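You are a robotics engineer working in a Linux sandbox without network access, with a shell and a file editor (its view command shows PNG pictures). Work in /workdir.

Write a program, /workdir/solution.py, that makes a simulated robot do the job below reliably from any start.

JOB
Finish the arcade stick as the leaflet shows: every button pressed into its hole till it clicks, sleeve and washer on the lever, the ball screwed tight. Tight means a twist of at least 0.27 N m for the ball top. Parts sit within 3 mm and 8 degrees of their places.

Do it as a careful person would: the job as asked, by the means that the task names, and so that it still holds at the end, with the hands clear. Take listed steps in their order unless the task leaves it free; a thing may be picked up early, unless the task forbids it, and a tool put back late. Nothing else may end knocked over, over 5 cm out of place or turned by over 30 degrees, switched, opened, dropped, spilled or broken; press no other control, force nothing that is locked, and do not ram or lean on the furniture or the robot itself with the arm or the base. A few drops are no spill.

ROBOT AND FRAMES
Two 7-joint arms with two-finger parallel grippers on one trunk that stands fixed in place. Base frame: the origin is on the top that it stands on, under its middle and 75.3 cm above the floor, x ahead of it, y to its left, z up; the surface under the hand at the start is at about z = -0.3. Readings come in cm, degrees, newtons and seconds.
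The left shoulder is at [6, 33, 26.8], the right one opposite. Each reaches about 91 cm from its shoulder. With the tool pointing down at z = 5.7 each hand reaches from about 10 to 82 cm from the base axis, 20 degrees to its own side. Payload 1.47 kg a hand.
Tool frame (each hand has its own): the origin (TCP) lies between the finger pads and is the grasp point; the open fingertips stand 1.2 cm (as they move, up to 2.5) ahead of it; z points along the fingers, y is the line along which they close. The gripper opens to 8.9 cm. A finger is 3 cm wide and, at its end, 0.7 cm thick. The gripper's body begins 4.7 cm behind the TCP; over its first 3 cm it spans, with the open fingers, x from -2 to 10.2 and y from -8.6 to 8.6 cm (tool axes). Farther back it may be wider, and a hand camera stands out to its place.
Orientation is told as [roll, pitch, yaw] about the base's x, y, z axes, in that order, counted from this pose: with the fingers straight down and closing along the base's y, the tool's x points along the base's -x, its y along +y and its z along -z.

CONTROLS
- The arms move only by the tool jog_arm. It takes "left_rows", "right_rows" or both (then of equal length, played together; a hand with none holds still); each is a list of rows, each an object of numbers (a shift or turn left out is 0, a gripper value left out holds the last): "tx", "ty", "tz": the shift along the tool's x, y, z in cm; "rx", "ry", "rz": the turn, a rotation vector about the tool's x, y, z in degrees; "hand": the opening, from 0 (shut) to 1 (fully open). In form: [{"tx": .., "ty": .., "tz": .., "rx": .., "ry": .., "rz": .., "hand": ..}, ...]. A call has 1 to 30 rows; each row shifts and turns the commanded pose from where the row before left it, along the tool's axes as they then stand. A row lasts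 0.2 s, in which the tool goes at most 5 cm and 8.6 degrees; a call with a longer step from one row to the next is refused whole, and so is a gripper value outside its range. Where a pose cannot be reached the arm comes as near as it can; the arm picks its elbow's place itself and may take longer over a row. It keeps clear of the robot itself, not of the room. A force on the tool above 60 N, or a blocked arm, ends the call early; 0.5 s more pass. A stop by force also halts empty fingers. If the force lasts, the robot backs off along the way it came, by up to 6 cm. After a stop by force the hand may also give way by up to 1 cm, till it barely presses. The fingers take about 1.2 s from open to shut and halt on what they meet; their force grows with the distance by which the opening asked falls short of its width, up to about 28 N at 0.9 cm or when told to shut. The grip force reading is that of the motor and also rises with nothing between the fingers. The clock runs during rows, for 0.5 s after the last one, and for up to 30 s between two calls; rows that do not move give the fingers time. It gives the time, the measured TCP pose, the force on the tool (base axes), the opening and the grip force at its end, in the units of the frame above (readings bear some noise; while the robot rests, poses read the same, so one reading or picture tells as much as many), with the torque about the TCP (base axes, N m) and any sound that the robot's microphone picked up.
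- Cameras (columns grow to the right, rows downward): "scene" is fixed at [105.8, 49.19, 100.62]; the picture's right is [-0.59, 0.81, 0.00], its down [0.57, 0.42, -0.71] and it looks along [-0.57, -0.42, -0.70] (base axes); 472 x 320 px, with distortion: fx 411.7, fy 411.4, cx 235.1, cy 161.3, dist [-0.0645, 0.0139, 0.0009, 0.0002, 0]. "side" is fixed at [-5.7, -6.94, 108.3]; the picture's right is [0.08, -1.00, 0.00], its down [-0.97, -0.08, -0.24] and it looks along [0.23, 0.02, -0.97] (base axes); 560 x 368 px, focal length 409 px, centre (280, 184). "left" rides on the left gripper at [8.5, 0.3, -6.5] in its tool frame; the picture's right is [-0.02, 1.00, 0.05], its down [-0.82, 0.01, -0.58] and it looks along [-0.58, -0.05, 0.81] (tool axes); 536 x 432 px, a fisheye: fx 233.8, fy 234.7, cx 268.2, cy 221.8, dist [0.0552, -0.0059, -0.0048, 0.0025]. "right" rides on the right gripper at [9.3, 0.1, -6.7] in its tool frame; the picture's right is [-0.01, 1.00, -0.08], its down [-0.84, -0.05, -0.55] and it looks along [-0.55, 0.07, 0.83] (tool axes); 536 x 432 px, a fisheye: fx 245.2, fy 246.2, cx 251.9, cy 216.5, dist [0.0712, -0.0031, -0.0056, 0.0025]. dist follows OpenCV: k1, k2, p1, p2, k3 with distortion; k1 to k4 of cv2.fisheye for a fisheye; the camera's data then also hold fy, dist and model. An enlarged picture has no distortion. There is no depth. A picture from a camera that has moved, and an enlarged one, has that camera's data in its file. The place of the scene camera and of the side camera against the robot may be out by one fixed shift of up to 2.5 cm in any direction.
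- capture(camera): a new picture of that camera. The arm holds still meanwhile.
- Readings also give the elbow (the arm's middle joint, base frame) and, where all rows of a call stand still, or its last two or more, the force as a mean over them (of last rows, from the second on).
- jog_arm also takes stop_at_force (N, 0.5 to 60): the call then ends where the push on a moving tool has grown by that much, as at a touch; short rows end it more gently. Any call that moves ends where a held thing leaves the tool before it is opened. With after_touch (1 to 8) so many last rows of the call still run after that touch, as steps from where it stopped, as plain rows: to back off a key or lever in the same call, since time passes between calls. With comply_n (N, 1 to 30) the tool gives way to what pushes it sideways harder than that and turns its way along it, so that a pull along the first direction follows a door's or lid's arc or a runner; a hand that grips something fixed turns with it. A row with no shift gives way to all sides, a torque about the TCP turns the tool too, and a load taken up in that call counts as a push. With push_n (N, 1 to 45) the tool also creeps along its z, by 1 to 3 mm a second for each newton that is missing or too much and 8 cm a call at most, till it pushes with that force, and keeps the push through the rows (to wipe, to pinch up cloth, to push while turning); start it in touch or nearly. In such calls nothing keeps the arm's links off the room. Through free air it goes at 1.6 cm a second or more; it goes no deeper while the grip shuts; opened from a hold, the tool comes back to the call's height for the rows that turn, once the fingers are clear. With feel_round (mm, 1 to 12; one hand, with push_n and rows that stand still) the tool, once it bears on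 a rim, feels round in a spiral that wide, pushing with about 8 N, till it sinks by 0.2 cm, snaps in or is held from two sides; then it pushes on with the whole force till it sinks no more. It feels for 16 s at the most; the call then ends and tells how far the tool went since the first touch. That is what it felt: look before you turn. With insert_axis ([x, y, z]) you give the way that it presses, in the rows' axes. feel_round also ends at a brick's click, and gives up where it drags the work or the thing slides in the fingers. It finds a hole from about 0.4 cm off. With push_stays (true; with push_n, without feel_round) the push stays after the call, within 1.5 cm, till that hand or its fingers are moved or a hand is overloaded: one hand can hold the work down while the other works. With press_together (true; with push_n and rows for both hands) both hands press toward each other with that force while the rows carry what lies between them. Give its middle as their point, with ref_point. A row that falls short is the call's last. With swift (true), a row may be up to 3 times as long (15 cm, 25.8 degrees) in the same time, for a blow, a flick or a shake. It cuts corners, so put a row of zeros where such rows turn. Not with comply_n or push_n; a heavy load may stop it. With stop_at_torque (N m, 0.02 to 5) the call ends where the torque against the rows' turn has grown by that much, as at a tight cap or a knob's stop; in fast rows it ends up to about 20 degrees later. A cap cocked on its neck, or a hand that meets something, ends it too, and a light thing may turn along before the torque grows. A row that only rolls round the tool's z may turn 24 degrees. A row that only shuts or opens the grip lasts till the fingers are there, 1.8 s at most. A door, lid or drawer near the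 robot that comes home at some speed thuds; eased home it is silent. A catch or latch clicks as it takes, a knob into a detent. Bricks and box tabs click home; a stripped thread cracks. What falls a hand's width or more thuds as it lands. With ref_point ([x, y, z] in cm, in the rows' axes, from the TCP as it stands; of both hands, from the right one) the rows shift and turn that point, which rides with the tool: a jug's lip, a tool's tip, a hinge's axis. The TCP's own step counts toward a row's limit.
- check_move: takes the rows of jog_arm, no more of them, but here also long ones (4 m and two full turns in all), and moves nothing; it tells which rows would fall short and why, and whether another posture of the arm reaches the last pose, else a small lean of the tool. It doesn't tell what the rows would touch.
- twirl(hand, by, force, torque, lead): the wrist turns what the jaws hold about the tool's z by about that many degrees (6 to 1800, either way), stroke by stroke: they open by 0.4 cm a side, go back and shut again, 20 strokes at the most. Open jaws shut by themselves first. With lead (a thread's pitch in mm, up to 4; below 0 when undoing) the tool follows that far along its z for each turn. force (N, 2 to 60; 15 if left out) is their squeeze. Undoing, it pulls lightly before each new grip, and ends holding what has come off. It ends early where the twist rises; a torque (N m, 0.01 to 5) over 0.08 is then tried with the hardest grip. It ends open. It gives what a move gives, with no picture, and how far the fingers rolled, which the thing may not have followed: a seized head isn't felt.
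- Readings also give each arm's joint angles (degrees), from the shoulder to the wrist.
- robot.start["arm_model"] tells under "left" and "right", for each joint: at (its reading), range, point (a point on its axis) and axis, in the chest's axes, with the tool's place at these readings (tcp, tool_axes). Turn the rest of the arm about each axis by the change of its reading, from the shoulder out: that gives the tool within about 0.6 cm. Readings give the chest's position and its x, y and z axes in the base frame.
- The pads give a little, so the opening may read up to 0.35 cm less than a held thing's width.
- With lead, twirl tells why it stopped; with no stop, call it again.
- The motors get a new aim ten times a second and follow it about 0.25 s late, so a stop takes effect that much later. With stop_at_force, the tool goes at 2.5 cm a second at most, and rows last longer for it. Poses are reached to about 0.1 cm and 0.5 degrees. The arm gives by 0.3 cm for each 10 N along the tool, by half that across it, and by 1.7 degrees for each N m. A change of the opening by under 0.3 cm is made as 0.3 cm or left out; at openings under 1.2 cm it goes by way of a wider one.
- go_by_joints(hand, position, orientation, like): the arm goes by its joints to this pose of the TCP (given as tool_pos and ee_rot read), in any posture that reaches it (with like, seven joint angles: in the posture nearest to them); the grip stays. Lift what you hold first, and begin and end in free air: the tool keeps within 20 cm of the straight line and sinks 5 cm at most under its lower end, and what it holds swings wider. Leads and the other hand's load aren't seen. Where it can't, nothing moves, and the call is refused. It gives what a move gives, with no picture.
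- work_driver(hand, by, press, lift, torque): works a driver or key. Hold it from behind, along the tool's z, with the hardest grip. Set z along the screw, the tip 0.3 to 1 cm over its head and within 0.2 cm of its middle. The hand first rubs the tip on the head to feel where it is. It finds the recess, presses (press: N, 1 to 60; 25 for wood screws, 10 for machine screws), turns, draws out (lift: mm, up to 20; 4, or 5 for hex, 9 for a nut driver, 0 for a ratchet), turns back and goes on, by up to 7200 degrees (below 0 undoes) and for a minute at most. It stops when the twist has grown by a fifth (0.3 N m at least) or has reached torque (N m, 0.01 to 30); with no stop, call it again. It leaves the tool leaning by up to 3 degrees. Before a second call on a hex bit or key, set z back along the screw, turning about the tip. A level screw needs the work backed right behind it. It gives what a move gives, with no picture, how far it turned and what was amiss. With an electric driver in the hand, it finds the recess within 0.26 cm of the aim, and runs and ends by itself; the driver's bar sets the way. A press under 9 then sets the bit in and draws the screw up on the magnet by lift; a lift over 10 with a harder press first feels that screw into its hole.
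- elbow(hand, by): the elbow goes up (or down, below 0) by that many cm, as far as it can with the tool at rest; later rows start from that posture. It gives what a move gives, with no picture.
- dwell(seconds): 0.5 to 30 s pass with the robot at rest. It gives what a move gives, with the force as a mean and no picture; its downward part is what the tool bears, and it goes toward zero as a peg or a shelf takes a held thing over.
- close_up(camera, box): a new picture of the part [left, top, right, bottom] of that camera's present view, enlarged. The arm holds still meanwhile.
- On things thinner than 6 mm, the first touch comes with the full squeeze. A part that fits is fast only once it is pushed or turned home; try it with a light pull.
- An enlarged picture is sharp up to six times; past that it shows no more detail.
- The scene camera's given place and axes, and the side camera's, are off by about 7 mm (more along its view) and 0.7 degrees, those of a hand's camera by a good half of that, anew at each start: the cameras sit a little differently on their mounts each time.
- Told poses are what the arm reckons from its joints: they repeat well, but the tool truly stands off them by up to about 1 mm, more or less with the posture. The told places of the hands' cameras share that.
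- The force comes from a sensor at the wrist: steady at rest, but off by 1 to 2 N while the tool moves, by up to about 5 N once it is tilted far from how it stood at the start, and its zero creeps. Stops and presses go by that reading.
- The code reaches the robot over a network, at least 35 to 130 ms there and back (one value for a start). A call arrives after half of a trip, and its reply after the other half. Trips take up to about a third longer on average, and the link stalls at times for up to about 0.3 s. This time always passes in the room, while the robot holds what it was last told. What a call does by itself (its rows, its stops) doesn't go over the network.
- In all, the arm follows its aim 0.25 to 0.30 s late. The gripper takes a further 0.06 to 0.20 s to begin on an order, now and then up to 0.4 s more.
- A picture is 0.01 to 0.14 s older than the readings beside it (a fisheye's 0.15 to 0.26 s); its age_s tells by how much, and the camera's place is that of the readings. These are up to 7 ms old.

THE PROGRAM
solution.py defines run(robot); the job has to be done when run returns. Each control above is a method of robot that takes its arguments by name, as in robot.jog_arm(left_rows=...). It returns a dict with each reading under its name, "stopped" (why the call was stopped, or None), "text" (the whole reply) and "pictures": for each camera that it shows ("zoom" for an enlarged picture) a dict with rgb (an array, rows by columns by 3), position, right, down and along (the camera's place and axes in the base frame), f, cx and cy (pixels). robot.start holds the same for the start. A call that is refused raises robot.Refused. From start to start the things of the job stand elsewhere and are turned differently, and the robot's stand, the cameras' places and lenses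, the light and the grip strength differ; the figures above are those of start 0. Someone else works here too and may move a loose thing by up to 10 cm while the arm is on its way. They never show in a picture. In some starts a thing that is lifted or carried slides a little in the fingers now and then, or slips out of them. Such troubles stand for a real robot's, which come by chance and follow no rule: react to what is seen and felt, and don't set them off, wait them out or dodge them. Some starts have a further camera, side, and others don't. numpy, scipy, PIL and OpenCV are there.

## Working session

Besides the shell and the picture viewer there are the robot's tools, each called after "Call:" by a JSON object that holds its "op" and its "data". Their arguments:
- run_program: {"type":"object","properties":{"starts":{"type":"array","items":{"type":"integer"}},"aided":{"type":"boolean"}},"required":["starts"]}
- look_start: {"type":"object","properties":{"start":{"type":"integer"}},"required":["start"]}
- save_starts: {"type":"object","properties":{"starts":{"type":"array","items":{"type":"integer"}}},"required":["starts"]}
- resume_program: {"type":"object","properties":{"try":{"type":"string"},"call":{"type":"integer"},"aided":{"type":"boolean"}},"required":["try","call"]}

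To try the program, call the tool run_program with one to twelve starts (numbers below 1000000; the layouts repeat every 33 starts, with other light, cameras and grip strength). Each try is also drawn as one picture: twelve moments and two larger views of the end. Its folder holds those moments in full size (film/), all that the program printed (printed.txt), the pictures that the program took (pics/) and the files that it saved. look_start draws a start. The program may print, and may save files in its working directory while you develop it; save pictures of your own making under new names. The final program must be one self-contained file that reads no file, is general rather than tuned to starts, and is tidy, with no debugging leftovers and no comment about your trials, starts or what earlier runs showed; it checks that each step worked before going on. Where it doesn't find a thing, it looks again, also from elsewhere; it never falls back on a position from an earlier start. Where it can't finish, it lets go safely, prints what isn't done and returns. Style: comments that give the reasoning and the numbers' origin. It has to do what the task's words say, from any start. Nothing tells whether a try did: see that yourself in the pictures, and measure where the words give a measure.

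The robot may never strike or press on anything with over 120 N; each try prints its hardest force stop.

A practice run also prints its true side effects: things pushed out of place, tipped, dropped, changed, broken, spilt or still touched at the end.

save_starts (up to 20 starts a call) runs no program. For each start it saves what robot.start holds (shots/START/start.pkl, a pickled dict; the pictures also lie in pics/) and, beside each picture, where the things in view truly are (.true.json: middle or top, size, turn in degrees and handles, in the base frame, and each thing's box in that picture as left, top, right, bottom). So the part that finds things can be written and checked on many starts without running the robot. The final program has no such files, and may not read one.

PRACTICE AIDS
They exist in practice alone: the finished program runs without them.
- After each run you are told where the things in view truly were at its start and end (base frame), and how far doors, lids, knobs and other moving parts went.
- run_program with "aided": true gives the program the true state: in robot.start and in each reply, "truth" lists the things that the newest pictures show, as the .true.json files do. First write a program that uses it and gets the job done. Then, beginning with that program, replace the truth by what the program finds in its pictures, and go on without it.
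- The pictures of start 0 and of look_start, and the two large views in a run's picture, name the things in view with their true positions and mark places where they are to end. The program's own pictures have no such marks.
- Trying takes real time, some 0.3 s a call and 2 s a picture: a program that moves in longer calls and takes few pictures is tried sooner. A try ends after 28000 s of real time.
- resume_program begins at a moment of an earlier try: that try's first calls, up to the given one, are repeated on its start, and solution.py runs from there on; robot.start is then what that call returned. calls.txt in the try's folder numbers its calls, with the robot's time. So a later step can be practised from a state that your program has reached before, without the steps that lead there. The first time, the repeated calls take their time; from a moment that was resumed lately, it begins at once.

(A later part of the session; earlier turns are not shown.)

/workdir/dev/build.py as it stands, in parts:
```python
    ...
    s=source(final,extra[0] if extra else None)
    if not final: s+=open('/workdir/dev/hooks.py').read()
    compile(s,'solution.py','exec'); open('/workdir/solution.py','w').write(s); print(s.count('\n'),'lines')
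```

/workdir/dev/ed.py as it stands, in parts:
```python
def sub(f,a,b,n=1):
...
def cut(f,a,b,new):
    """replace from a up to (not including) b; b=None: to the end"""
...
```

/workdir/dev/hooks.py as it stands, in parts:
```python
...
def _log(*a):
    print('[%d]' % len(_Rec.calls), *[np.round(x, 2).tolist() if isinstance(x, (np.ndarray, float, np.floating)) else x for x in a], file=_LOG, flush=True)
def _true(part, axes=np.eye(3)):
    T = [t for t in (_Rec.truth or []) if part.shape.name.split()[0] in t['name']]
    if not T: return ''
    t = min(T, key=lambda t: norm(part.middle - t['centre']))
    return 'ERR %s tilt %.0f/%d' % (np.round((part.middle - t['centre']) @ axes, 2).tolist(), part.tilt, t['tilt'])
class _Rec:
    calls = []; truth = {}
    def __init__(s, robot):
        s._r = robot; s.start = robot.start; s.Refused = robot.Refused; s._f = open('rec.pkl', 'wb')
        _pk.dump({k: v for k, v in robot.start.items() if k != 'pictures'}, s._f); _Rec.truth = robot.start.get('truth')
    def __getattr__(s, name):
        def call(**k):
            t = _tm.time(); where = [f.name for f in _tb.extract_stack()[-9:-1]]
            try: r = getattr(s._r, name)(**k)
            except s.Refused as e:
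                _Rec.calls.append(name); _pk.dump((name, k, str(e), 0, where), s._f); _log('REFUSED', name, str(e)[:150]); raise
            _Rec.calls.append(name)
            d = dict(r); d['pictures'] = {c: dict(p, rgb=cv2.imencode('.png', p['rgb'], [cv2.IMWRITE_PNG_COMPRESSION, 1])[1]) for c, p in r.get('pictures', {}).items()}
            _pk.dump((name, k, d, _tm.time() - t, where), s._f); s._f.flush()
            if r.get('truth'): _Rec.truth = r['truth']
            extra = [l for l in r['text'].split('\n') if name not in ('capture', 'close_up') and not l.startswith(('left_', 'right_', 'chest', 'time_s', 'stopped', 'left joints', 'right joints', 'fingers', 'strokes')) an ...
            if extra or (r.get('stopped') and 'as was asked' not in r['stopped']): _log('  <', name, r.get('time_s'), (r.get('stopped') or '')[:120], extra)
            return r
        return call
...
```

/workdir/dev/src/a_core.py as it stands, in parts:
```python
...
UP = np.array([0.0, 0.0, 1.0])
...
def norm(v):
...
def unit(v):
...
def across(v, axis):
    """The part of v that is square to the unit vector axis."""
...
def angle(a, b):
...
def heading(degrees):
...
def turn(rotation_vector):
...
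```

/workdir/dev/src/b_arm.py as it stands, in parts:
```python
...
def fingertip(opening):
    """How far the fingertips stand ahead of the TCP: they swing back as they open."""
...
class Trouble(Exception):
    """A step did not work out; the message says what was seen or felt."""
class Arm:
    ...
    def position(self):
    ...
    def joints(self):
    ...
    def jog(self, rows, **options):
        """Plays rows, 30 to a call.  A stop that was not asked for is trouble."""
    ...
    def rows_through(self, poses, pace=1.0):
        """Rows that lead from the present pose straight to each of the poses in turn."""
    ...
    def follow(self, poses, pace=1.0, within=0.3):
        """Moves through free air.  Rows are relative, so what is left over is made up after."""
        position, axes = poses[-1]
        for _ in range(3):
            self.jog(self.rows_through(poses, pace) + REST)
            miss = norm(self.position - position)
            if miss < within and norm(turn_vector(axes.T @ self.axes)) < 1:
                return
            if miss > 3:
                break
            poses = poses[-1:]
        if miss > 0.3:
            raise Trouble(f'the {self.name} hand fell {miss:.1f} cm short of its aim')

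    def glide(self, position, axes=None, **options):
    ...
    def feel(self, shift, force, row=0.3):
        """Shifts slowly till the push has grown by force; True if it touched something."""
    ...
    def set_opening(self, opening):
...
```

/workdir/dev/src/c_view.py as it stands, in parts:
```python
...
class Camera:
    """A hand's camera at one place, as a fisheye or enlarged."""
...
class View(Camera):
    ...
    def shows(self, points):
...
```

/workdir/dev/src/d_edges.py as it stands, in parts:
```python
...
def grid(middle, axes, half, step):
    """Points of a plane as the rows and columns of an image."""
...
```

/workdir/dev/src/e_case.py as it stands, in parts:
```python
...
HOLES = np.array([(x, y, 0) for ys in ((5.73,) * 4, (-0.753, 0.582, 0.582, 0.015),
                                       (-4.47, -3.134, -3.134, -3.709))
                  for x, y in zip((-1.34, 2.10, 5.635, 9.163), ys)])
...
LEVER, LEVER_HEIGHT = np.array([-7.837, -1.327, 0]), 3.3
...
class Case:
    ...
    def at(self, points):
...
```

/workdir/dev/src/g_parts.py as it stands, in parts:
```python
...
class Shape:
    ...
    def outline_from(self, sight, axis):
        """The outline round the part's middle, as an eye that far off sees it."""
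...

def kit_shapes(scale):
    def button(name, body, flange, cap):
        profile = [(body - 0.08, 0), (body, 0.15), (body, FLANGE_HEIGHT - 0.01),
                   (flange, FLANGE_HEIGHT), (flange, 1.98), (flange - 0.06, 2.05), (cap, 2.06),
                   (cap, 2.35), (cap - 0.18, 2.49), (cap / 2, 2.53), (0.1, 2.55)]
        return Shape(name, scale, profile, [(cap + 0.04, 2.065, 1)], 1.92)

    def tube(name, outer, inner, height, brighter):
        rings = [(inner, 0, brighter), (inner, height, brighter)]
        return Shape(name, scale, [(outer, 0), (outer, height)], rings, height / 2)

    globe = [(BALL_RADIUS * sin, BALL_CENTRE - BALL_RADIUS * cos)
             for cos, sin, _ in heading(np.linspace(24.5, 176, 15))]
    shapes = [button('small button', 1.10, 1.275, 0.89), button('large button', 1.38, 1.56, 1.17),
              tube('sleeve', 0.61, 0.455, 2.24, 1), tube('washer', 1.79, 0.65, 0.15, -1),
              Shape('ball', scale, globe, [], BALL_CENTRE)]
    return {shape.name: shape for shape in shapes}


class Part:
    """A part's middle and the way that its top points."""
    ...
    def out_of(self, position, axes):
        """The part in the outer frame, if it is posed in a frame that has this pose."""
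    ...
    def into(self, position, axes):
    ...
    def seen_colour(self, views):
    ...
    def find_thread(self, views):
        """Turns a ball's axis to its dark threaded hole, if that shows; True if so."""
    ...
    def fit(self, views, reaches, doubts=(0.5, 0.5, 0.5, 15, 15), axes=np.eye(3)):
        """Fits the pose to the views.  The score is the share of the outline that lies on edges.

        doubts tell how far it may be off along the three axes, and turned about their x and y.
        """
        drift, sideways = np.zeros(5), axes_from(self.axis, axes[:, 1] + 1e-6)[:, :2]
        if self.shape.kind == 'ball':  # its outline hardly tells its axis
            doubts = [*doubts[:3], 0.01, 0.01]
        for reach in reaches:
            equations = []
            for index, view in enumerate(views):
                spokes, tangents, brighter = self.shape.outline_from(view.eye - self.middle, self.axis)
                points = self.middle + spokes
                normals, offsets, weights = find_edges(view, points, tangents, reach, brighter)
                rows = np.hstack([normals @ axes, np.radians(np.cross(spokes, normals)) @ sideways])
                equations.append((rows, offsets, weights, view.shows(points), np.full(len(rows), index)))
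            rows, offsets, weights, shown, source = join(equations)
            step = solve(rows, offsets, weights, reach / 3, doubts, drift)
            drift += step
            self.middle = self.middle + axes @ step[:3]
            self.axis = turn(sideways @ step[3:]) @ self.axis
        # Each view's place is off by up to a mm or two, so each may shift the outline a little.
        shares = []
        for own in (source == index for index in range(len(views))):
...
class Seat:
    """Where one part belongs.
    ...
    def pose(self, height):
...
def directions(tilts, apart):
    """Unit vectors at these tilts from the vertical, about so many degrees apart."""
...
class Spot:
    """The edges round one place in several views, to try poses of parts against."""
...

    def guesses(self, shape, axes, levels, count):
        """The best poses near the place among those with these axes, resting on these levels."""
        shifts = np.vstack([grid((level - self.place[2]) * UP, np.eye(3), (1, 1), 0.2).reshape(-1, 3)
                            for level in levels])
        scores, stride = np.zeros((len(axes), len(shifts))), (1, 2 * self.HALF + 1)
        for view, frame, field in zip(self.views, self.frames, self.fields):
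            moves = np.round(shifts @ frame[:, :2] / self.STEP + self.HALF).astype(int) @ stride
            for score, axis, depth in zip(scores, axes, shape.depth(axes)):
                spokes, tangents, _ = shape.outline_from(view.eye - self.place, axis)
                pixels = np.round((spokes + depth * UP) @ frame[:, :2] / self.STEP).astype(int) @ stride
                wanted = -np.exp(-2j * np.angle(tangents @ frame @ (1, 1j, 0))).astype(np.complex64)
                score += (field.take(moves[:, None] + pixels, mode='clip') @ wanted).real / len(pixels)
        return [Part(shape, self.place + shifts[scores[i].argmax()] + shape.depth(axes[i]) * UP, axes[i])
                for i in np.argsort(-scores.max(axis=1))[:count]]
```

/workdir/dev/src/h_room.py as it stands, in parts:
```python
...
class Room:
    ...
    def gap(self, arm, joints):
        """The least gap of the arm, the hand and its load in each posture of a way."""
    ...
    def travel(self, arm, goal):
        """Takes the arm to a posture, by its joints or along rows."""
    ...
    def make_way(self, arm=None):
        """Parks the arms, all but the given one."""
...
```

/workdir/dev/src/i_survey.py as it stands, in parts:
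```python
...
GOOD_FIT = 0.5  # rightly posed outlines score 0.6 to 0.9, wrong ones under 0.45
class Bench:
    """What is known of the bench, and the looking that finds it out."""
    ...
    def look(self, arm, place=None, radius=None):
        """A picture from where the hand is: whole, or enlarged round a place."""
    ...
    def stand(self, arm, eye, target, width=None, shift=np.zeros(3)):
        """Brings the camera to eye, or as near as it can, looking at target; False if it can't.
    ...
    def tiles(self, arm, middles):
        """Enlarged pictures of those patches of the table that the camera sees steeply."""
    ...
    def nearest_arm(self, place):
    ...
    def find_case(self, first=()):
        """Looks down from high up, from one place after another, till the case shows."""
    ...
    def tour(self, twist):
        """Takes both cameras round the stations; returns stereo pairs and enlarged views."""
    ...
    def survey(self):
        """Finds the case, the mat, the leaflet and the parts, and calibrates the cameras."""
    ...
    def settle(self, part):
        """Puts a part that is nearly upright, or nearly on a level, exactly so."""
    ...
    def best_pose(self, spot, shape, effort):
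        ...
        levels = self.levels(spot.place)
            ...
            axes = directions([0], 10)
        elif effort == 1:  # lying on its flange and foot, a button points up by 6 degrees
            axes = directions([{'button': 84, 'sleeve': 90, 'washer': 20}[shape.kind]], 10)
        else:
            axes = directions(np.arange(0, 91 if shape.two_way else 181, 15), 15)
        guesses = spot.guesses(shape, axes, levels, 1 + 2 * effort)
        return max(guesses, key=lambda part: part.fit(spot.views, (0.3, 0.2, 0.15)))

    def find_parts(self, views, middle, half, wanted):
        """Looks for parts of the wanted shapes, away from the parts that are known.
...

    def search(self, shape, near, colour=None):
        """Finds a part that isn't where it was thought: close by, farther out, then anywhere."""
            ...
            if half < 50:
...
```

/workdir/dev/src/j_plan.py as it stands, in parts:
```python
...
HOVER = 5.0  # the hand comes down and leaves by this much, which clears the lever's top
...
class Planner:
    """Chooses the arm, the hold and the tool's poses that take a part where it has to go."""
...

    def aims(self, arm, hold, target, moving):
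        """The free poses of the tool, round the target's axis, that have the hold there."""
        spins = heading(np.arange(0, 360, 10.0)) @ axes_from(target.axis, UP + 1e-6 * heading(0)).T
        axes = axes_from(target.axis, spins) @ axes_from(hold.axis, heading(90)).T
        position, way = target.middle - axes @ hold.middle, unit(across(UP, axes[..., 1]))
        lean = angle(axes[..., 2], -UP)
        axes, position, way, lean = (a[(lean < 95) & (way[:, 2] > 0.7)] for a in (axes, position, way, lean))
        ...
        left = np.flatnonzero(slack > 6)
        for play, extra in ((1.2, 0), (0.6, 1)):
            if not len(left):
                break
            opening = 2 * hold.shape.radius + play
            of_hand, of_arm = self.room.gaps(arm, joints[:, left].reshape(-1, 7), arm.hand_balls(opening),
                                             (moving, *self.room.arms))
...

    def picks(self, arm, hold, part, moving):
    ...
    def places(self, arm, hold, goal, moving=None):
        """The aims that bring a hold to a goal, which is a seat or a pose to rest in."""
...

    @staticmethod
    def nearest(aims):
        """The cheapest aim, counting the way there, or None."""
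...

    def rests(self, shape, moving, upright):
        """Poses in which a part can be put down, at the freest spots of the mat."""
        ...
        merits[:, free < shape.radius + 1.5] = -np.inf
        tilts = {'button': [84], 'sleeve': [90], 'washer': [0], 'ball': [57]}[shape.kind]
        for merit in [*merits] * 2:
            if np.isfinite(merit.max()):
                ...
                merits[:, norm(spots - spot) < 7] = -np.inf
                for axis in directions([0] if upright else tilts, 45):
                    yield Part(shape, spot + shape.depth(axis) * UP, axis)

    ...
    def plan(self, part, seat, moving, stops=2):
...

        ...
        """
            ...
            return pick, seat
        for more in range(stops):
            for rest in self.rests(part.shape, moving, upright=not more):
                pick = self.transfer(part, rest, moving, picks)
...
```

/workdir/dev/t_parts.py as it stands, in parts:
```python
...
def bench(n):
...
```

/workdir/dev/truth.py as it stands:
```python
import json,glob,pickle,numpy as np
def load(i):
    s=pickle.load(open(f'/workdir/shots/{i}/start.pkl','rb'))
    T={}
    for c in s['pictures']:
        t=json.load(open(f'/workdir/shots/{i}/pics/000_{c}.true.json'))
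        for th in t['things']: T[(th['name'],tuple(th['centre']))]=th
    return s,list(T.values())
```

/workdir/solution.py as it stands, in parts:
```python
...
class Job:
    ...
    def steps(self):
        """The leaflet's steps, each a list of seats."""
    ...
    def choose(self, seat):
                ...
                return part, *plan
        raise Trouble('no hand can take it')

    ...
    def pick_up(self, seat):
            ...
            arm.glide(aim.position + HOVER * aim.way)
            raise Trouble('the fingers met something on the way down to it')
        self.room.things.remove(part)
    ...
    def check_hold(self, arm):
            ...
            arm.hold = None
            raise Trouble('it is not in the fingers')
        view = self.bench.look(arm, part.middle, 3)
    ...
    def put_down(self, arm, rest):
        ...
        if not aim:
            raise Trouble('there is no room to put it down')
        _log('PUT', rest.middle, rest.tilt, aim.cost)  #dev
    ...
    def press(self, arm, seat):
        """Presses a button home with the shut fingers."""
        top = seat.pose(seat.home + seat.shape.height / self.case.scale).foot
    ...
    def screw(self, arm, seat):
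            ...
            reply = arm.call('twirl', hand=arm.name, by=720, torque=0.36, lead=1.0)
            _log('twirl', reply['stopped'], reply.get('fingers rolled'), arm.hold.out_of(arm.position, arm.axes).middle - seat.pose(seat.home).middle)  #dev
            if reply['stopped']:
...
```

```bash
cd /workdir/dev; python3 - <<'E'
from ed import *
# planner
sub('j','''    def aims(self, arm, hold, target, moving):
        """The free poses of the tool, round the target's axis, that have the hold there."""
''','''    def aims(self, arm, hold, target, moving=None):
        """The free poses of the tool, round the target's axis, that have the hold there."""
''')
sub('j','''        position, way = target.middle - axes @ hold.middle, unit(across(UP, axes[..., 1]))
''','''        position, way = target.middle - axes @ hold.middle, unit(across(UP, spins))
''')
sub('j','''        for play, extra in ((1.2, 0), (0.6, 1)):
            if not len(left):
                break
            opening = 2 * hold.shape.radius + play
''','''        for extra, opening in enumerate(2 * hold.shape.radius + np.array([1.2, 0.6]) if hold.shape else [0]):
            if not len(left):
                break
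''')
sub('j','''    @staticmethod
    def nearest''','''    def presses(self, arm, point, leans):
        """The aims that have the shut fingertips 0.5 cm over a point.

        They lean about the tool's x, which keeps the tips' edge level.
        """
        tips = [Part(None, fingertip(0) * UP, turn([lean, 0, 0]) @ -UP) for lean in leans]
        return [aim for tip in tips for aim in self.aims(arm, tip, Part(None, point + 0.5 * UP))]

    @staticmethod
    def nearest''')
sub('j','def rests(self, shape, moving, upright):','def rests(self, shape, tilt, moving=None):')
sub('j',"        tilts = {'button': [84], 'sleeve': [90], 'washer': [0], 'ball': [57]}[shape.kind]\n","")
sub('j','directions([0] if upright else tilts, 45)','directions([tilt], 45)')
sub('j','''        for more in range(stops):
            for rest in self.rests(part.shape, moving, upright=not more):''','''        for more, tilt in enumerate((0, LYING[part.shape.kind])[:stops]):
            for rest in self.rests(part.shape, tilt, moving):''')
sub('g','''

def kit_shapes''','''
# The tilt of a part on its side: a button rests on its flange and foot, the washer on some edge.
LYING = {'button': 84, 'sleeve': 90, 'washer': 20, 'ball': 57}


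def kit_shapes'''[1:])
sub('i','''        elif effort == 1:  # lying on its flange and foot, a button points up by 6 degrees
            axes = directions([{'button': 84, 'sleeve': 90, 'washer': 20}[shape.kind]], 10)''','''        elif effort == 1:
            axes = directions([LYING[shape.kind]], 10)''')
# guesses made general
cut('g','    def guesses(',None,'''    def guesses(self, parts, shifts, count):
        """The best of these parts, each moved by the shift that suits it best."""
        scores, stride = np.zeros((len(parts), len(shifts))), (1, 2 * self.HALF + 1)
        for view, frame, field in zip(self.views, self.frames, self.fields):
            moves = np.round(shifts @ frame[:, :2] / self.STEP + self.HALF).astype(int) @ stride
            for score, part in zip(scores, parts):
                spokes, tangents, _ = part.shape.outline_from(view.eye - self.place, part.axis)
                seen = (part.middle + spokes - view.eye) @ frame
                pixels = seen[:, :2] / seen[:, 2:] * norm(view.eye - self.place) / self.STEP
                wanted = -np.exp(-2j * np.angle(tangents @ frame @ (1, 1j, 0))).astype(np.complex64)
                found = field.take(moves[:, None] + np.round(pixels).astype(int) @ stride, mode='clip')
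                score += (found @ wanted).real / len(pixels)
        return [parts[i].out_of(shifts[scores[i].argmax()], np.eye(3))
                for i in np.argsort(-scores.max(axis=1))[:count]]
''')
sub('i','''        guesses = spot.guesses(shape, axes, levels, 1 + 2 * effort)
''','''        parts = [Part(shape, spot.place + shape.depth(axis) * UP, axis) for axis in axes]
        shifts = [grid((level - spot.place[2]) * UP, np.eye(3), (1, 1), 0.2) for level in levels]
        guesses = spot.guesses(parts, np.reshape(shifts, (-1, 3)), 1 + 2 * effort)
''')
sub('g',"axes=np.eye(3)):\n        \"\"\"Fits the pose","axes=np.eye(3), floor=-np.inf):\n        \"\"\"Fits the pose")
sub('g',"and turned about their x and y.\n","and turned about their x and y.\n        What lies under the height floor is hidden.\n")
sub('g','''                equations.append((rows, offsets, weights, view.shows(points), np.full(len(rows), index)))''','''                shown = view.shows(points) & (points[:, 2] > floor)
                equations.append((rows, offsets, weights * shown, shown, np.full(len(rows), index)))''')
cut('i','    def search(self, shape',None,'''    def search(self, shape, near):
        """Looks for a part that isn't where it was thought: close by, then farther out."""
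        near = np.append(near[:2], self.room.table)
        for half, twist in ((15, 0), (32, 60)):
            arm, views = self.nearest_arm(near), []
            middles = [near] if half < 20 else grid(near, np.eye(3), (20, 20), 20).reshape(-1, 3)
            for way in heading(twist + np.array([0, 120, 240])):
                if self.stand(arm, near + 12 * way + (20 + half) * UP, near):
                    views += self.tiles(arm, middles)
            found = self.find_parts(views, near, half, [shape])[0]
            self.room.things += found
            if found:
                return

    def take_stock(self, wanted, twist):
        """Finds the case and all loose parts afresh."""
        self.find_case()
        views = self.tour(twist)[1]
        self.case.fit([view for view in views if view.shows(self.case.at(HOLES)).mean() > 0.5],
                      (1, 0.6, 0.3, 0.15), (2, 2, 0.05, 5, 1e-6))
        self.room.things = [self.mat, self.case, self.leaflet]
        self.room.things += self.find_parts(views, self.case.middle, 52, wanted)[0]

    def recalibrate(self, views, panel):
        """Refines the cameras' mounts by near views of the case and its panel's felt height."""
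        rise = panel - self.case.middle[2]
        for thing in self.room.things:
            thing.middle = thing.middle + rise * UP
        self.room.table += rise
        score = self.case.fit(self.far_views + views, (0.6, 0.3, 0.15, 0.1), (1, 1, 1e-4, 2, 0.02), self.arms)
        _log('recalibrated', rise, score, self.case.middle, 100 * self.case.scale, *[a.lens_fix for a in self.arms])  #dev
''')
E
cat > src/k_job.py <<'E'
# ------------------------------------------------------------------------------------ the job

NEAR_FIT = (0.4, 0.25, 0.15, 0.1)  # the reaches of a fit to a picture from close by
BARE_SPOT = np.array([-4.6, 3.0, 0])  # on the panel, between the lever and the holes
TIGHT = 0.36  # N m: a third over the 0.27 that is asked for, as the sensor is a little off


class Job:
    """The steps of the work.  Each checks its outcome and raises Trouble if that is wrong."""

    def __init__(self, robot):
        self.bench = Bench(robot)
        self.arms, self.room, self.case = self.bench.arms, self.bench.room, self.bench.case
        self.planner = Planner(self.bench)
        self.steps = []   # the leaflet's steps, each a list of seats
        self.lost = None  # a part that has gone astray, as it was last seen

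    @property
    def open_seats(self):
        return [seat for step in self.steps for seat in step if seat not in self.case.filled]

    def prepare(self):
        self.bench.survey()
        shapes, colours = self.bench.shapes, self.bench.colours
        for n, (row, size) in enumerate([('small', 'small'), ('upper', 'large'), ('lower', 'large')]):
            self.steps.append([Seat(f'{row} button {i % 4 + 1}', self.case, shapes[size + ' button'],
                                    HOLES[i], colours[i]) for i in range(4 * n, 4 * n + 4)])
        self.steps += [[Seat(name, self.case, shapes[name], LEVER)] for name in ('sleeve', 'washer', 'ball')]
        _dump(self)  #dev

    def touch_panel(self):
        """Each hand views the panel from close by and touches it: pictures leave heights in doubt."""
        views, heights = [], []
        for arm in reversed(self.arms):
            aims = self.planner.presses(arm, self.case.at(BARE_SPOT), [0])
            if aims:
                first = self.planner.nearest(aims)
                for aim in (first, max(aims, key=lambda aim: angle(aim.axes[:, 0], first.axes[:, 0]) - 30 * aim.cost)):
                    self.hover(aim)
                    views.append(self.view_case(arm, aim.position))
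                if arm.feel(aim.position - 1.3 * UP - arm.position, 4):
                    heights.append(arm.position[2] - fingertip(0))
                self.rise(arm)
        _log('touched', np.array(heights) - self.case.middle[2])  #dev
        if heights and abs(np.mean(heights) - self.case.middle[2]) < 0.7:
            self.bench.recalibrate(views, np.mean(heights))

    def hover(self, aim):
        self.room.make_way(aim.arm)
        if not aim.arm.hold and abs(aim.arm.opening - aim.opening) > 0.3:
            aim.arm.set_opening(aim.opening)
        self.room.travel(aim.arm, aim.joints)

    @staticmethod
    def rise(arm, way=UP):
        arm.glide(arm.position + HOVER * way, pace=0.3, within=1)

    # -------------------------------------------------------------------------------- looking

    def view_case(self, arm, place):
        place = np.append(place[:2], self.case.middle[2])
        return self.bench.look(arm, place + 0.4 * across(Camera(arm).eye - place, UP), 9)

    def check_case(self, arm, seat):
        """Measures the case from close by.  If it has been moved, finds it anew and gives False."""
        case = self.case
        before = case.middle, case.axes
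        score = case.fit([self.view_case(arm, seat.pose(0).middle)], (0.7, *NEAR_FIT), (0.5, 0.5, 0.02, 2, 1e-6))
        _log('case', score, case.middle - before[0])  #dev
        if score < GOOD_FIT:
            case.middle, case.axes = before
            self.bench.find_case([case.middle[:2]])
        return score >= GOOD_FIT

    def check_part(self, arm, part):
        """Measures a loose part from close by, right before it is gripped."""
        view = self.bench.look(arm, part.middle, 3.2)
        seen = copy.copy(part)
        seen.fit([view], NEAR_FIT, (0.5, 0.5, 0.02, 10, 10))
        if seen.score < 0.7 or part.tilt > 0:  # what lies on its side may have rolled a little
            turned = [Part(part.shape, part.middle, turn(a * UP) @ part.axis) for a in range(-30, 31, 10)]
            for guess in Spot([view], part.middle).guesses(turned, grid(0, np.eye(3), (1.4, 1.4), 0.2).reshape(-1, 3), 1):
                if guess.fit([view], NEAR_FIT[1:], (0.5, 0.5, 0.02, 10, 10)) > seen.score:
                    seen = guess
        _log('hover', seen.score, seen.middle - part.middle, 'hue', round(float(angle(seen.seen_colour([view]), part.colour))), _true(seen))  #dev
        if seen.score < GOOD_FIT:
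            self.room.things.remove(part)
            self.lost = part
            raise Trouble('it is no longer where it was seen')
        part.middle, part.axis = seen.middle, seen.axis
        if part.shape.kind == 'ball':
            part.find_thread([view])
        self.bench.settle(part)

    def check_grip(self, arm):
        # The fingers were told to shut 1 cm farther than the part lets them.
        if arm.opening < 2 * arm.hold.shape.radius - 0.65:
            self.lost, arm.hold = arm.hold.out_of(arm.position, arm.axes), None
            raise Trouble('it is not in the fingers')

    def check_hold(self, arm):
        """Measures how the part lies in the fingers: as it was taken, unless it has clearly slid."""
        self.check_grip(arm)
        part, shape = arm.hold.out_of(arm.position, arm.axes), arm.hold.shape
        view = self.bench.look(arm, part.middle, 3.2)
        waist = part.middle + shape.waist * part.axis
        leans = [0] if shape.kind == 'ball' else range(-80, 81, 8)
        turned = [Part(shape, waist - shape.waist * axis, axis, part.colour)
                  for axis in turn(np.outer(leans, arm.axes[:, 1])) @ part.axis]
        slid = Spot([view], part.middle).guesses(turned, grid(0, arm.axes[:, ::2], (1.2, 1.2), 0.15).reshape(-1, 3), 3)
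        slid = max(slid, key=lambda guess: guess.fit([view], NEAR_FIT, (0.5, 0.05, 0.5, 2, 15), arm.axes))
        part.fit([view], NEAR_FIT, (0.2, 0.05, 0.015, 0.2, 0.2), arm.axes)
        _log('hold', part.score, part.into(arm.position, arm.axes).middle - arm.hold.middle, 'slid', slid.score, (slid.middle - part.middle) @ arm.axes, angle(slid.axis, part.axis), _true(part, arm.axes))  #dev
        if slid.score > part.score + 0.08:
            part = slid
            _log('SLID', _true(part, arm.axes))  #dev
        if part.score > 0.4:  # the dark sleeve may hardly show between the dark fingers
            arm.hold = part.into(arm.position, arm.axes)

    def check_seated(self, arm, seat):
        home, part = seat.pose(seat.home), seat.pose(seat.home)
        view = self.bench.look(arm, home.middle, 3.2)
        part.fit([view], NEAR_FIT, (0.3, 0.3, 0.3, 5, 5), floor=self.case.middle[2] - 0.1)
        _log('seated', part.score, part.middle - home.middle, part.tilt, _true(home))  #dev
        if part.score < 0.45 or norm(part.middle - home.middle) > 0.5 or part.tilt > 8:
            self.lost = home
            raise Trouble('it did not stay in its place')

    # -------------------------------------------------------------------------------- carrying

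    def choose(self, seat):
        """A part that suits the seat, its first pick, and where that takes it."""
        def suits(part):
            if part.shape is not seat.shape or seat.colour is None:
                return part.shape is seat.shape
            # Print and plastic differ in hue, so a part has the nearest of the leaflet's colours.
            colours = np.array([other.colour for step in self.steps for other in step if other.shape is seat.shape])
            return angle(colours[angle(part.colour, colours).argmin()], seat.colour) < 8

        for twist in (None, 30):
            if twist:
                self.bench.take_stock([other.shape for other in self.open_seats], twist)
            for part in sorted(filter(suits, self.bench.parts), key=lambda part: -part.tilt):
                plan = self.planner.plan(part, seat, part)
                if plan:
                    return part, *plan
                _log('NO PLAN', seat.name, part.middle, part.tilt); _dump(self)  #dev
        raise Trouble('no hand can take it' if any(map(suits, self.bench.parts)) else 'it is not in sight')

    def pick_up(self, part, aim):
        arm, shape = aim.arm, part.shape
        _log('PICK', shape.name, arm.name, part.middle, part.tilt, 'lam', 180 - aim.hold.tilt, 'cost', aim.cost)  #dev
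        for looks in range(3):
            if looks and np.abs(aim.joints - arm.joints).max() < 25:
                break
            self.hover(aim)
            self.check_part(arm, part)
            aim = self.planner.nearest(self.planner.picks(arm, aim.hold, part, part))
            if not aim:
                _log('REPLAN'); _dump(self)  #dev
                return
        if abs(arm.opening - aim.opening) > 0.3:
            arm.set_opening(aim.opening)
        arm.glide(aim.position + (HOVER - 1.5) * aim.way, aim.axes)
        if arm.feel(aim.position - arm.position, 5) and norm(aim.position - arm.position) > 0.3:
            self.rise(arm, aim.way)
            raise Trouble('the fingers met something on the way down to it')
        self.room.things.remove(part)
        arm.set_opening(2 * shape.radius - 1)
        arm.hold = hold = part.into(arm.position, arm.axes)
        # Shutting centres the part between the pads and squares it to them.
        hold.middle[1] = 0
        if shape.kind != 'ball':
            hold.axis = unit(hold.axis * (1, 0, 1)) * np.sign(hold.axis @ aim.hold.axis)
        _log('gripped', arm.opening - 2 * shape.radius, arm.force)  #dev
        self.rise(arm, aim.way)
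        self.check_grip(arm)

    def bring(self, arm, goal):
        """Carries the part over a goal and measures it there; the aim, or None if there is none."""
        measured = False
        for _ in range(5):
            aim = self.planner.nearest(self.planner.places(arm, arm.hold, goal))
            if not aim or (measured and np.abs(aim.joints - arm.joints).max() < 25):
                return aim
            self.hover(aim)
            self.check_hold(arm)
            measured = isinstance(goal, Part) or self.check_case(arm, goal)
        return None

    def put_down(self, arm, planned=()):
        """Sets the held part down on the mat: as planned, else upright, else as it can."""
        shape = arm.hold.shape
        rests = (self.planner.rests(shape, tilt) for tilt in (0, LYING[shape.kind], 180 - arm.hold.tilt))
        aim = next(filter(None, (self.bring(arm, rest) for rest in itertools.chain(planned, *rests))), None)
        if not aim:
            raise Trouble('there is no room to put it down')
        _log('PUT', aim.target.middle, aim.target.tilt, aim.cost)  #dev
        arm.glide(aim.position + (HOVER - 1.5) * aim.way, aim.axes)
        arm.feel(aim.position + 0.4 * aim.way - arm.position, 4) or arm.feel(-0.55 * aim.way, 2, row=0.06)
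        _log('down', arm.position - aim.position, arm.force)  #dev
        part, arm.hold = arm.hold.out_of(arm.position, arm.axes), None
        self.bench.settle(part)
        self.room.things.append(part)
        arm.set_opening(aim.opening)
        self.rise(arm, aim.way)
        self.check_part(arm, part)

    # -------------------------------------------------------------------------------- fitting

    def lower(self, aim, seat):
        """Lowers the part into its seat; False, and back above it, if it doesn't go in."""
        arm = aim.arm
        depth = seat.pose(seat.mouth).middle[2] - aim.target.middle[2]
        arm.glide(aim.position + (depth + 1.2) * UP, aim.axes, pace=0.4)
        arm.feel(aim.position + (depth + 0.3) * UP - arm.position, 4)
        self.bench.look(arm, arm.hold.out_of(arm.position, arm.axes).middle, 3)  #dev
        # A firmer push lets the chamfers of a button and of the ball centre them.
        force = 5 if seat.shape.two_way else 10
        for radius in (0, 0.15, 0.3):
            if radius:  # it stands on a rim: rub it round in a spiral, pressed by the arm's spring
                spiral = np.linspace(0, radius, 25)[:, None] * heading(np.arange(25) * 45.0)
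                poses = [(arm.position + step - 0.2 * UP, arm.axes) for step in (*spiral, 0)]
                arm.jog(arm.rows_through(poses))
            arm.feel(aim.position - arm.position, force, row=0.15)
            _log('lowered', radius, depth, arm.position - aim.position, arm.force)  #dev
            self.check_grip(arm)
            short = arm.position[2] - aim.position[2]
            if short < 0.2:
                return True
            if short > depth + 0.3:
                break
        arm.glide(aim.position + HOVER * UP, pace=0.3, within=1)
        return False

    def press(self, arm, seat):
        """Presses a button home with the shut fingers."""
        top = seat.pose(seat.home).middle + seat.shape.height / 2 * UP
        aim = self.planner.nearest(self.planner.presses(arm, top, (0, 10, -10, 20, -20)))
        if not aim:
            raise Trouble('no hand can press it')
        self.hover(aim)
        arm.glide(aim.position + 0.3 * UP, aim.axes, pace=0.4)
        for force in (30, 45):  # push fits take up to 42 N
            arm.feel(aim.position - 4 * UP - arm.position, force, row=0.15)
            clicked = any(sound in arm.readings['text'] for sound in ('snap', 'click'))
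            proud = arm.position[2] - aim.position[2] + 0.5
            _log('press', force, clicked, proud, angle(arm.axes[:, 2], -UP))  #dev
            if clicked:
                break
        self.rise(arm)
        if not clicked and abs(proud) > 0.25:
            raise Trouble('it did not click home')

    def screw(self, arm, seat):
        """Screws the ball down till it is tight.  The lever's M6 thread has a lead of 1 mm."""
        for _ in range(4):
            reply = arm.call('twirl', hand=arm.name, by=720, torque=TIGHT, lead=1.0)
            proud = arm.hold.out_of(arm.position, arm.axes).middle[2] - seat.pose(seat.home).middle[2]
            _log('twirl', reply['stopped'], reply.get('fingers rolled'), proud)  #dev
            if reply['stopped']:
                break

    def install(self, seat):
        """Fetches the seat's part and fits it."""
        for _ in range(6):
            part, pick, goal = self.choose(seat)
            arm = pick.arm
            self.pick_up(part, pick)
            tries = (self.bring(arm, seat) for _ in range(3) if arm.hold and goal is seat)
            if any(self.lower(aim, seat) for aim in itertools.takewhile(bool, tries)):
                break
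            if arm.hold:
                self.put_down(arm, [goal] if goal is not seat else [])
        else:
            raise Trouble('it does not go in')
        if seat.shape.kind == 'ball':
            self.screw(arm, seat)
        arm.hold = None
        arm.set_opening(2 * seat.shape.radius + 0.5)
        self.rise(arm)
        self.check_seated(arm, seat)
        if seat.shape.kind == 'button':
            self.press(arm, seat)
        self.case.filled.append(seat)
        _log('DONE', seat.name, arm.readings['time_s'])  #dev

    def recover(self):
        """After trouble: empties the hands, lifts them clear, and looks for what has gone astray."""
        for arm in self.arms:
            if arm.hold:
                arm.call('dwell', seconds=1.0)  # time for the fingers to shut if the part is gone
                with contextlib.suppress(Trouble):
                    self.check_grip(arm)
            if self.room.gap(arm, arm.joints[None])[0] < 0:
                self.rise(arm)
            if arm.hold:
                self.put_down(arm)
        lost, self.lost = self.lost, None
        if lost:
            self.bench.search(lost.shape, lost.middle)

    def run(self):
        self.prepare()
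        self.touch_panel()
        for step in self.steps:
            for _ in range(5):
                for seat in (seat for seat in step if seat not in self.case.filled):
                    try:
                        self.recover()
                        self.install(seat)
                    except Trouble as trouble:
                        _log('TROUBLE', seat.name, trouble); _dump(self)  #dev
        self.room.make_way()


def run(robot):
    Job(robot).run()
E
python3 - <<'E'
from ed import *
sub('b','''        if miss > 0.3:
            raise''','''        if miss > within:
            raise''')
s=open('hooks.py').read()
s=s.replace('class _Rec:','''def _dump(job):
    b = job.bench
    _pk.dump(dict(case=(b.case.middle, b.case.axes, b.case.scale), mat=b.mat.__dict__, leaf=b.leaflet.__dict__, col=b.colours, table=b.room.table, cl=b.room.clutter.data,
                  parts=[(p.shape.name, p.middle, p.axis, p.colour) for p in b.parts], filled=[s.name for s in b.case.filled], sweep=[a.sweep for a in b.arms], fix=[a.lens_fix for a in b.arms],
                  readings={k: v for k, v in b.arms[0].readings.items() if k.startswith(('left_', 'right_'))}), open('state%d.pkl' % len(_Rec.calls), 'wb'))
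class _Rec:''')
s=s.replace("            _Rec.calls.append(name)\n            d =","            _Rec.calls.append(name)\n            if len(_Rec.calls) > 1500: raise RuntimeError('too many calls')\n            d =")
open('hooks.py','w').write(s)
open('lib.py','a').write("def _dump(*a): pass\n")
E
python3 build.py
```

```text
1996 lines
```

Call:
{"op": "run_program", "data": {"starts": [77,90,71], "aided": true}}

```text
start 77: the program ran to its end; ended at 968 s after 613 calls; force stops 0; side effects: none; picture: runs/014_start77/film.png
truly, at the start (base frame, cm): arcade stick case middle [51.7, 5.0, 3.9], turned 84.0 degrees; shaft sleeve middle [56.4, 27.2, 1.3], turned -62.0 degrees; dust washer middle [45.1, 25.6, 1.4], turned 97.0 degrees; large red pushbutton middle [64.4, -21.0, 1.4], turned 28.0 degrees; large yellow pushbutton middle [40.6, 18.3, 1.4], turned 95.0 degrees; large green pushbutton middle [72.3, 13.5, 0.5], turned 168.0 degrees; large blue pushbutton middle [60.2, 23.9, 1.4], turned 168.0 degrees; large blue pushbutton middle [53.5, -28.1, 1.4], turned 125.0 degrees; large red pushbutton middle [40.0, 8.4, 1.4], turned -117.0 degrees; large yellow pushbutton middle [63.1, -11.2, 1.4], turned -113.0 degrees; large green pushbutton middle [72.3, -6.1, 0.5], turned 50.0 degrees; small white pushbutton middle [42.8, -22.9, 1.4], turned 78.0 degrees; small orange pushbutton middle [50.2, 21.6, 1.4], turned 175.0 degrees; small orange pushbutton middle [61.3, 34.6, 1.4], turned -47.0 degrees; small white pushbutton middle [38.9, -10.7, 1.4], turned 75.0 degrees; ball top middle [75.3, 21.7, 0.8], turned -151.0 degrees
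truly, at the end (base frame, cm): arcade stick case middle [54.7, 6.6, 3.9], turned 80.0 degrees; shaft sleeve middle [54.6, -1.2, 5.6], turned -88.0 degrees; dust washer middle [54.6, -1.1, 4.6], turned 48.0 degrees; large red pushbutton middle [55.2, 5.2, 4.0], turned 76.0 degrees; large yellow pushbutton middle [58.7, 11.5, 4.0], turned 83.0 degrees; large green pushbutton middle [59.9, 14.8, 4.0], turned 43.0 degrees; large blue pushbutton middle [58.8, 4.5, 4.0], turned 96.0 degrees; large blue pushbutton middle [56.3, 15.4, 4.0], turned 136.0 degrees; large red pushbutton middle [58.1, 8.1, 4.0], turned -89.0 degrees; large yellow pushbutton middle [54.5, 8.7, 4.1], turned 165.0 degrees; large green pushbutton middle [55.1, 12.1, 4.1], turned 79.0 degrees; small white pushbutton middle [49.0, 6.3, 4.0], turned 11.0 degrees; small orange pushbutton middle [50.2, 13.0, 4.0], turned -165.0 degrees; small orange pushbutton middle [49.6, 9.6, 4.0], turned 127.0 degrees; small white pushbutton middle [50.8, 16.4, 4.0], turned 45.0 degrees; ball top middle [54.6, -1.2, 8.2], turned 18.0 degrees

start 90: the program ran to its end; ended at 1633 s after 1501 calls; force stops 0; side effects: fs ball is still touched; picture: runs/014_start90/film.png
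truly, at the start (base frame, cm): arcade stick case middle [45.4, 9.6, 3.9], turned 98.0 degrees; shaft sleeve middle [33.3, 0.6, -0.2], turned -82.0 degrees; dust washer middle [34.7, 29.4, 1.4], turned 77.0 degrees; large red pushbutton middle [50.8, 35.7, 1.4], turned -180.0 degrees; large yellow pushbutton middle [43.8, 30.5, 1.4], turned -61.0 degrees; large green pushbutton middle [66.9, 18.7, 0.5], turned -22.0 degrees; large blue pushbutton middle [61.8, -0.5, 1.4], turned 55.0 degrees; large blue pushbutton middle [34.5, -23.9, 0.5], turned 177.0 degrees; large red pushbutton middle [50.5, 45.2, 0.5], turned 145.0 degrees; large yellow pushbutton middle [66.3, -6.6, 1.4], turned 18.0 degrees; large green pushbutton middle [50.9, -11.2, 1.4], turned -77.0 degrees; small white pushbutton middle [46.4, -22.5, 1.4], turned -29.0 degrees; small orange pushbutton middle [52.2, 25.7, 1.4], turned -104.0 degrees; small orange pushbutton middle [57.5, -20.9, 1.4], turned 2.0 degrees; small white pushbutton middle [63.0, 9.7, 1.4], turned -142.0 degrees; ball top middle [21.0, 33.5, 0.8], turned 147.0 degrees
truly, at the end (base frame, cm): arcade stick case middle [47.9, 12.7, 3.9], turned 93.0 degrees; shaft sleeve middle [33.7, -1.0, -0.2], turned -80.0 degrees; dust washer middle [49.6, 5.2, 4.6], turned 46.0 degrees; large red pushbutton middle [48.7, 11.5, 4.0], turned 138.0 degrees; large yellow pushbutton middle [50.7, 18.4, 4.0], turned -130.0 degrees; large green pushbutton middle [47.1, 18.2, 4.0], turned -95.0 degrees; large blue pushbutton middle [47.5, 21.7, 4.0], turned 74.0 degrees; large blue pushbutton middle [52.4, 11.6, 4.0], turned -84.0 degrees; large red pushbutton middle [50.9, 14.9, 4.0], turned -97.0 degrees; large yellow pushbutton middle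 [47.3, 14.8, 4.0], turned -12.0 degrees; large green pushbutton middle [51.1, 21.9, 4.0], turned -109.0 degrees; small white pushbutton middle [41.9, 21.4, 4.0], turned 48.0 degrees; small orange pushbutton middle [42.2, 14.5, 4.0], turned -64.0 degrees; small orange pushbutton middle [42.0, 18.0, 4.0], turned 59.0 degrees; small white pushbutton middle [42.4, 11.2, 4.0], turned 161.0 degrees; ball top middle [44.5, -12.9, 1.7], turned -160.0 degrees
CRASH   File "solution.py", line 272, in call
    reply = getattr(self.robot, control)(**arguments)
  File "solution.py", line 1984, in call
    if len(_Rec.calls) > 1500: raise RuntimeError('too many calls')
                               ^^^^^^^^^^^^^^^^^^^^^^^^^^^^^^^^^^^^
RuntimeError: too many calls

start 71: the program ran to its end; ended at 1940 s after 1501 calls; force stops 0; side effects: fs button1 is still touched; picture: runs/014_start71/film.png
truly, at the start (base frame, cm): arcade stick case middle [60.2, 14.8, 4.5], turned 100.0 degrees; shaft sleeve middle [49.7, 32.7, 1.9], turned 32.0 degrees; dust washer middle [46.4, 33.8, 2.0], turned -65.0 degrees; large red pushbutton middle [69.5, -19.2, 1.2], turned 63.0 degrees; large yellow pushbutton middle [50.5, -15.0, 1.3], turned -71.0 degrees; large green pushbutton middle [46.5, 17.9, 2.1], turned 14.0 degrees; large blue pushbutton middle [72.9, -7.7, 2.1], turned -1.0 degrees; large blue pushbutton middle [57.2, 39.4, 2.1], turned 96.0 degrees; large red pushbutton middle [61.7, -8.0, 2.1], turned 17.0 degrees; large yellow pushbutton middle [70.6, 40.8, 2.1], turned -147.0 degrees; large green pushbutton middle [73.4, 24.2, 2.1], turned 61.0 degrees; small white pushbutton middle [57.7, 29.5, 2.1], turned -97.0 degrees; small orange pushbutton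 middle [81.1, -17.0, 1.2], turned -78.0 degrees; small orange pushbutton middle [55.5, 43.2, 2.1], turned 26.0 degrees; small white pushbutton middle [50.0, -20.2, 1.2], turned 150.0 degrees; ball top middle [35.9, 45.6, 1.5], turned -41.0 degrees
truly, at the end (base frame, cm): arcade stick case middle [60.3, 14.8, 4.5], turned 100.0 degrees; shaft sleeve middle [49.8, 32.7, 1.9], turned 32.0 degrees; dust washer middle [46.5, 33.8, 2.0], turned -65.0 degrees; large red pushbutton middle [69.5, -19.2, 1.2], turned 63.0 degrees; large yellow pushbutton middle [60.4, -9.3, 7.0], turned 150.0 degrees; large green pushbutton middle [58.8, 20.1, 4.6], turned -26.0 degrees; large blue pushbutton middle [72.9, -7.7, 2.1], turned -1.0 degrees; large blue pushbutton middle [58.7, 23.5, 4.6], turned 68.0 degrees; large red pushbutton middle [61.2, 13.7, 4.6], turned 59.0 degrees; large yellow pushbutton middle [70.6, 40.8, 2.1], turned -147.0 degrees; large green pushbutton middle [73.4, 24.2, 2.1], turned 61.0 degrees; small white pushbutton middle [53.2, 22.5, 4.6], turned -71.0 degrees; small orange pushbutton middle [53.9, 19.2, 4.6], turned -58.0 degrees; small orange pushbutton middle [54.5, 15.8, 4.6], turned -74.0 degrees; small white pushbutton middle [50.0, -20.2, 1.2], turned 150.0 degrees; ball top middle [35.9, 45.6, 1.5], turned -41.0 degrees
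CRASH   File "solution.py", line 272, in call
    reply = getattr(self.robot, control)(**arguments)
  File "solution.py", line 1984, in call
    if len(_Rec.calls) > 1500: raise RuntimeError('too many calls')
                               ^^^^^^^^^^^^^^^^^^^^^^^^^^^^^^^^^^^^
RuntimeError: too many calls
```

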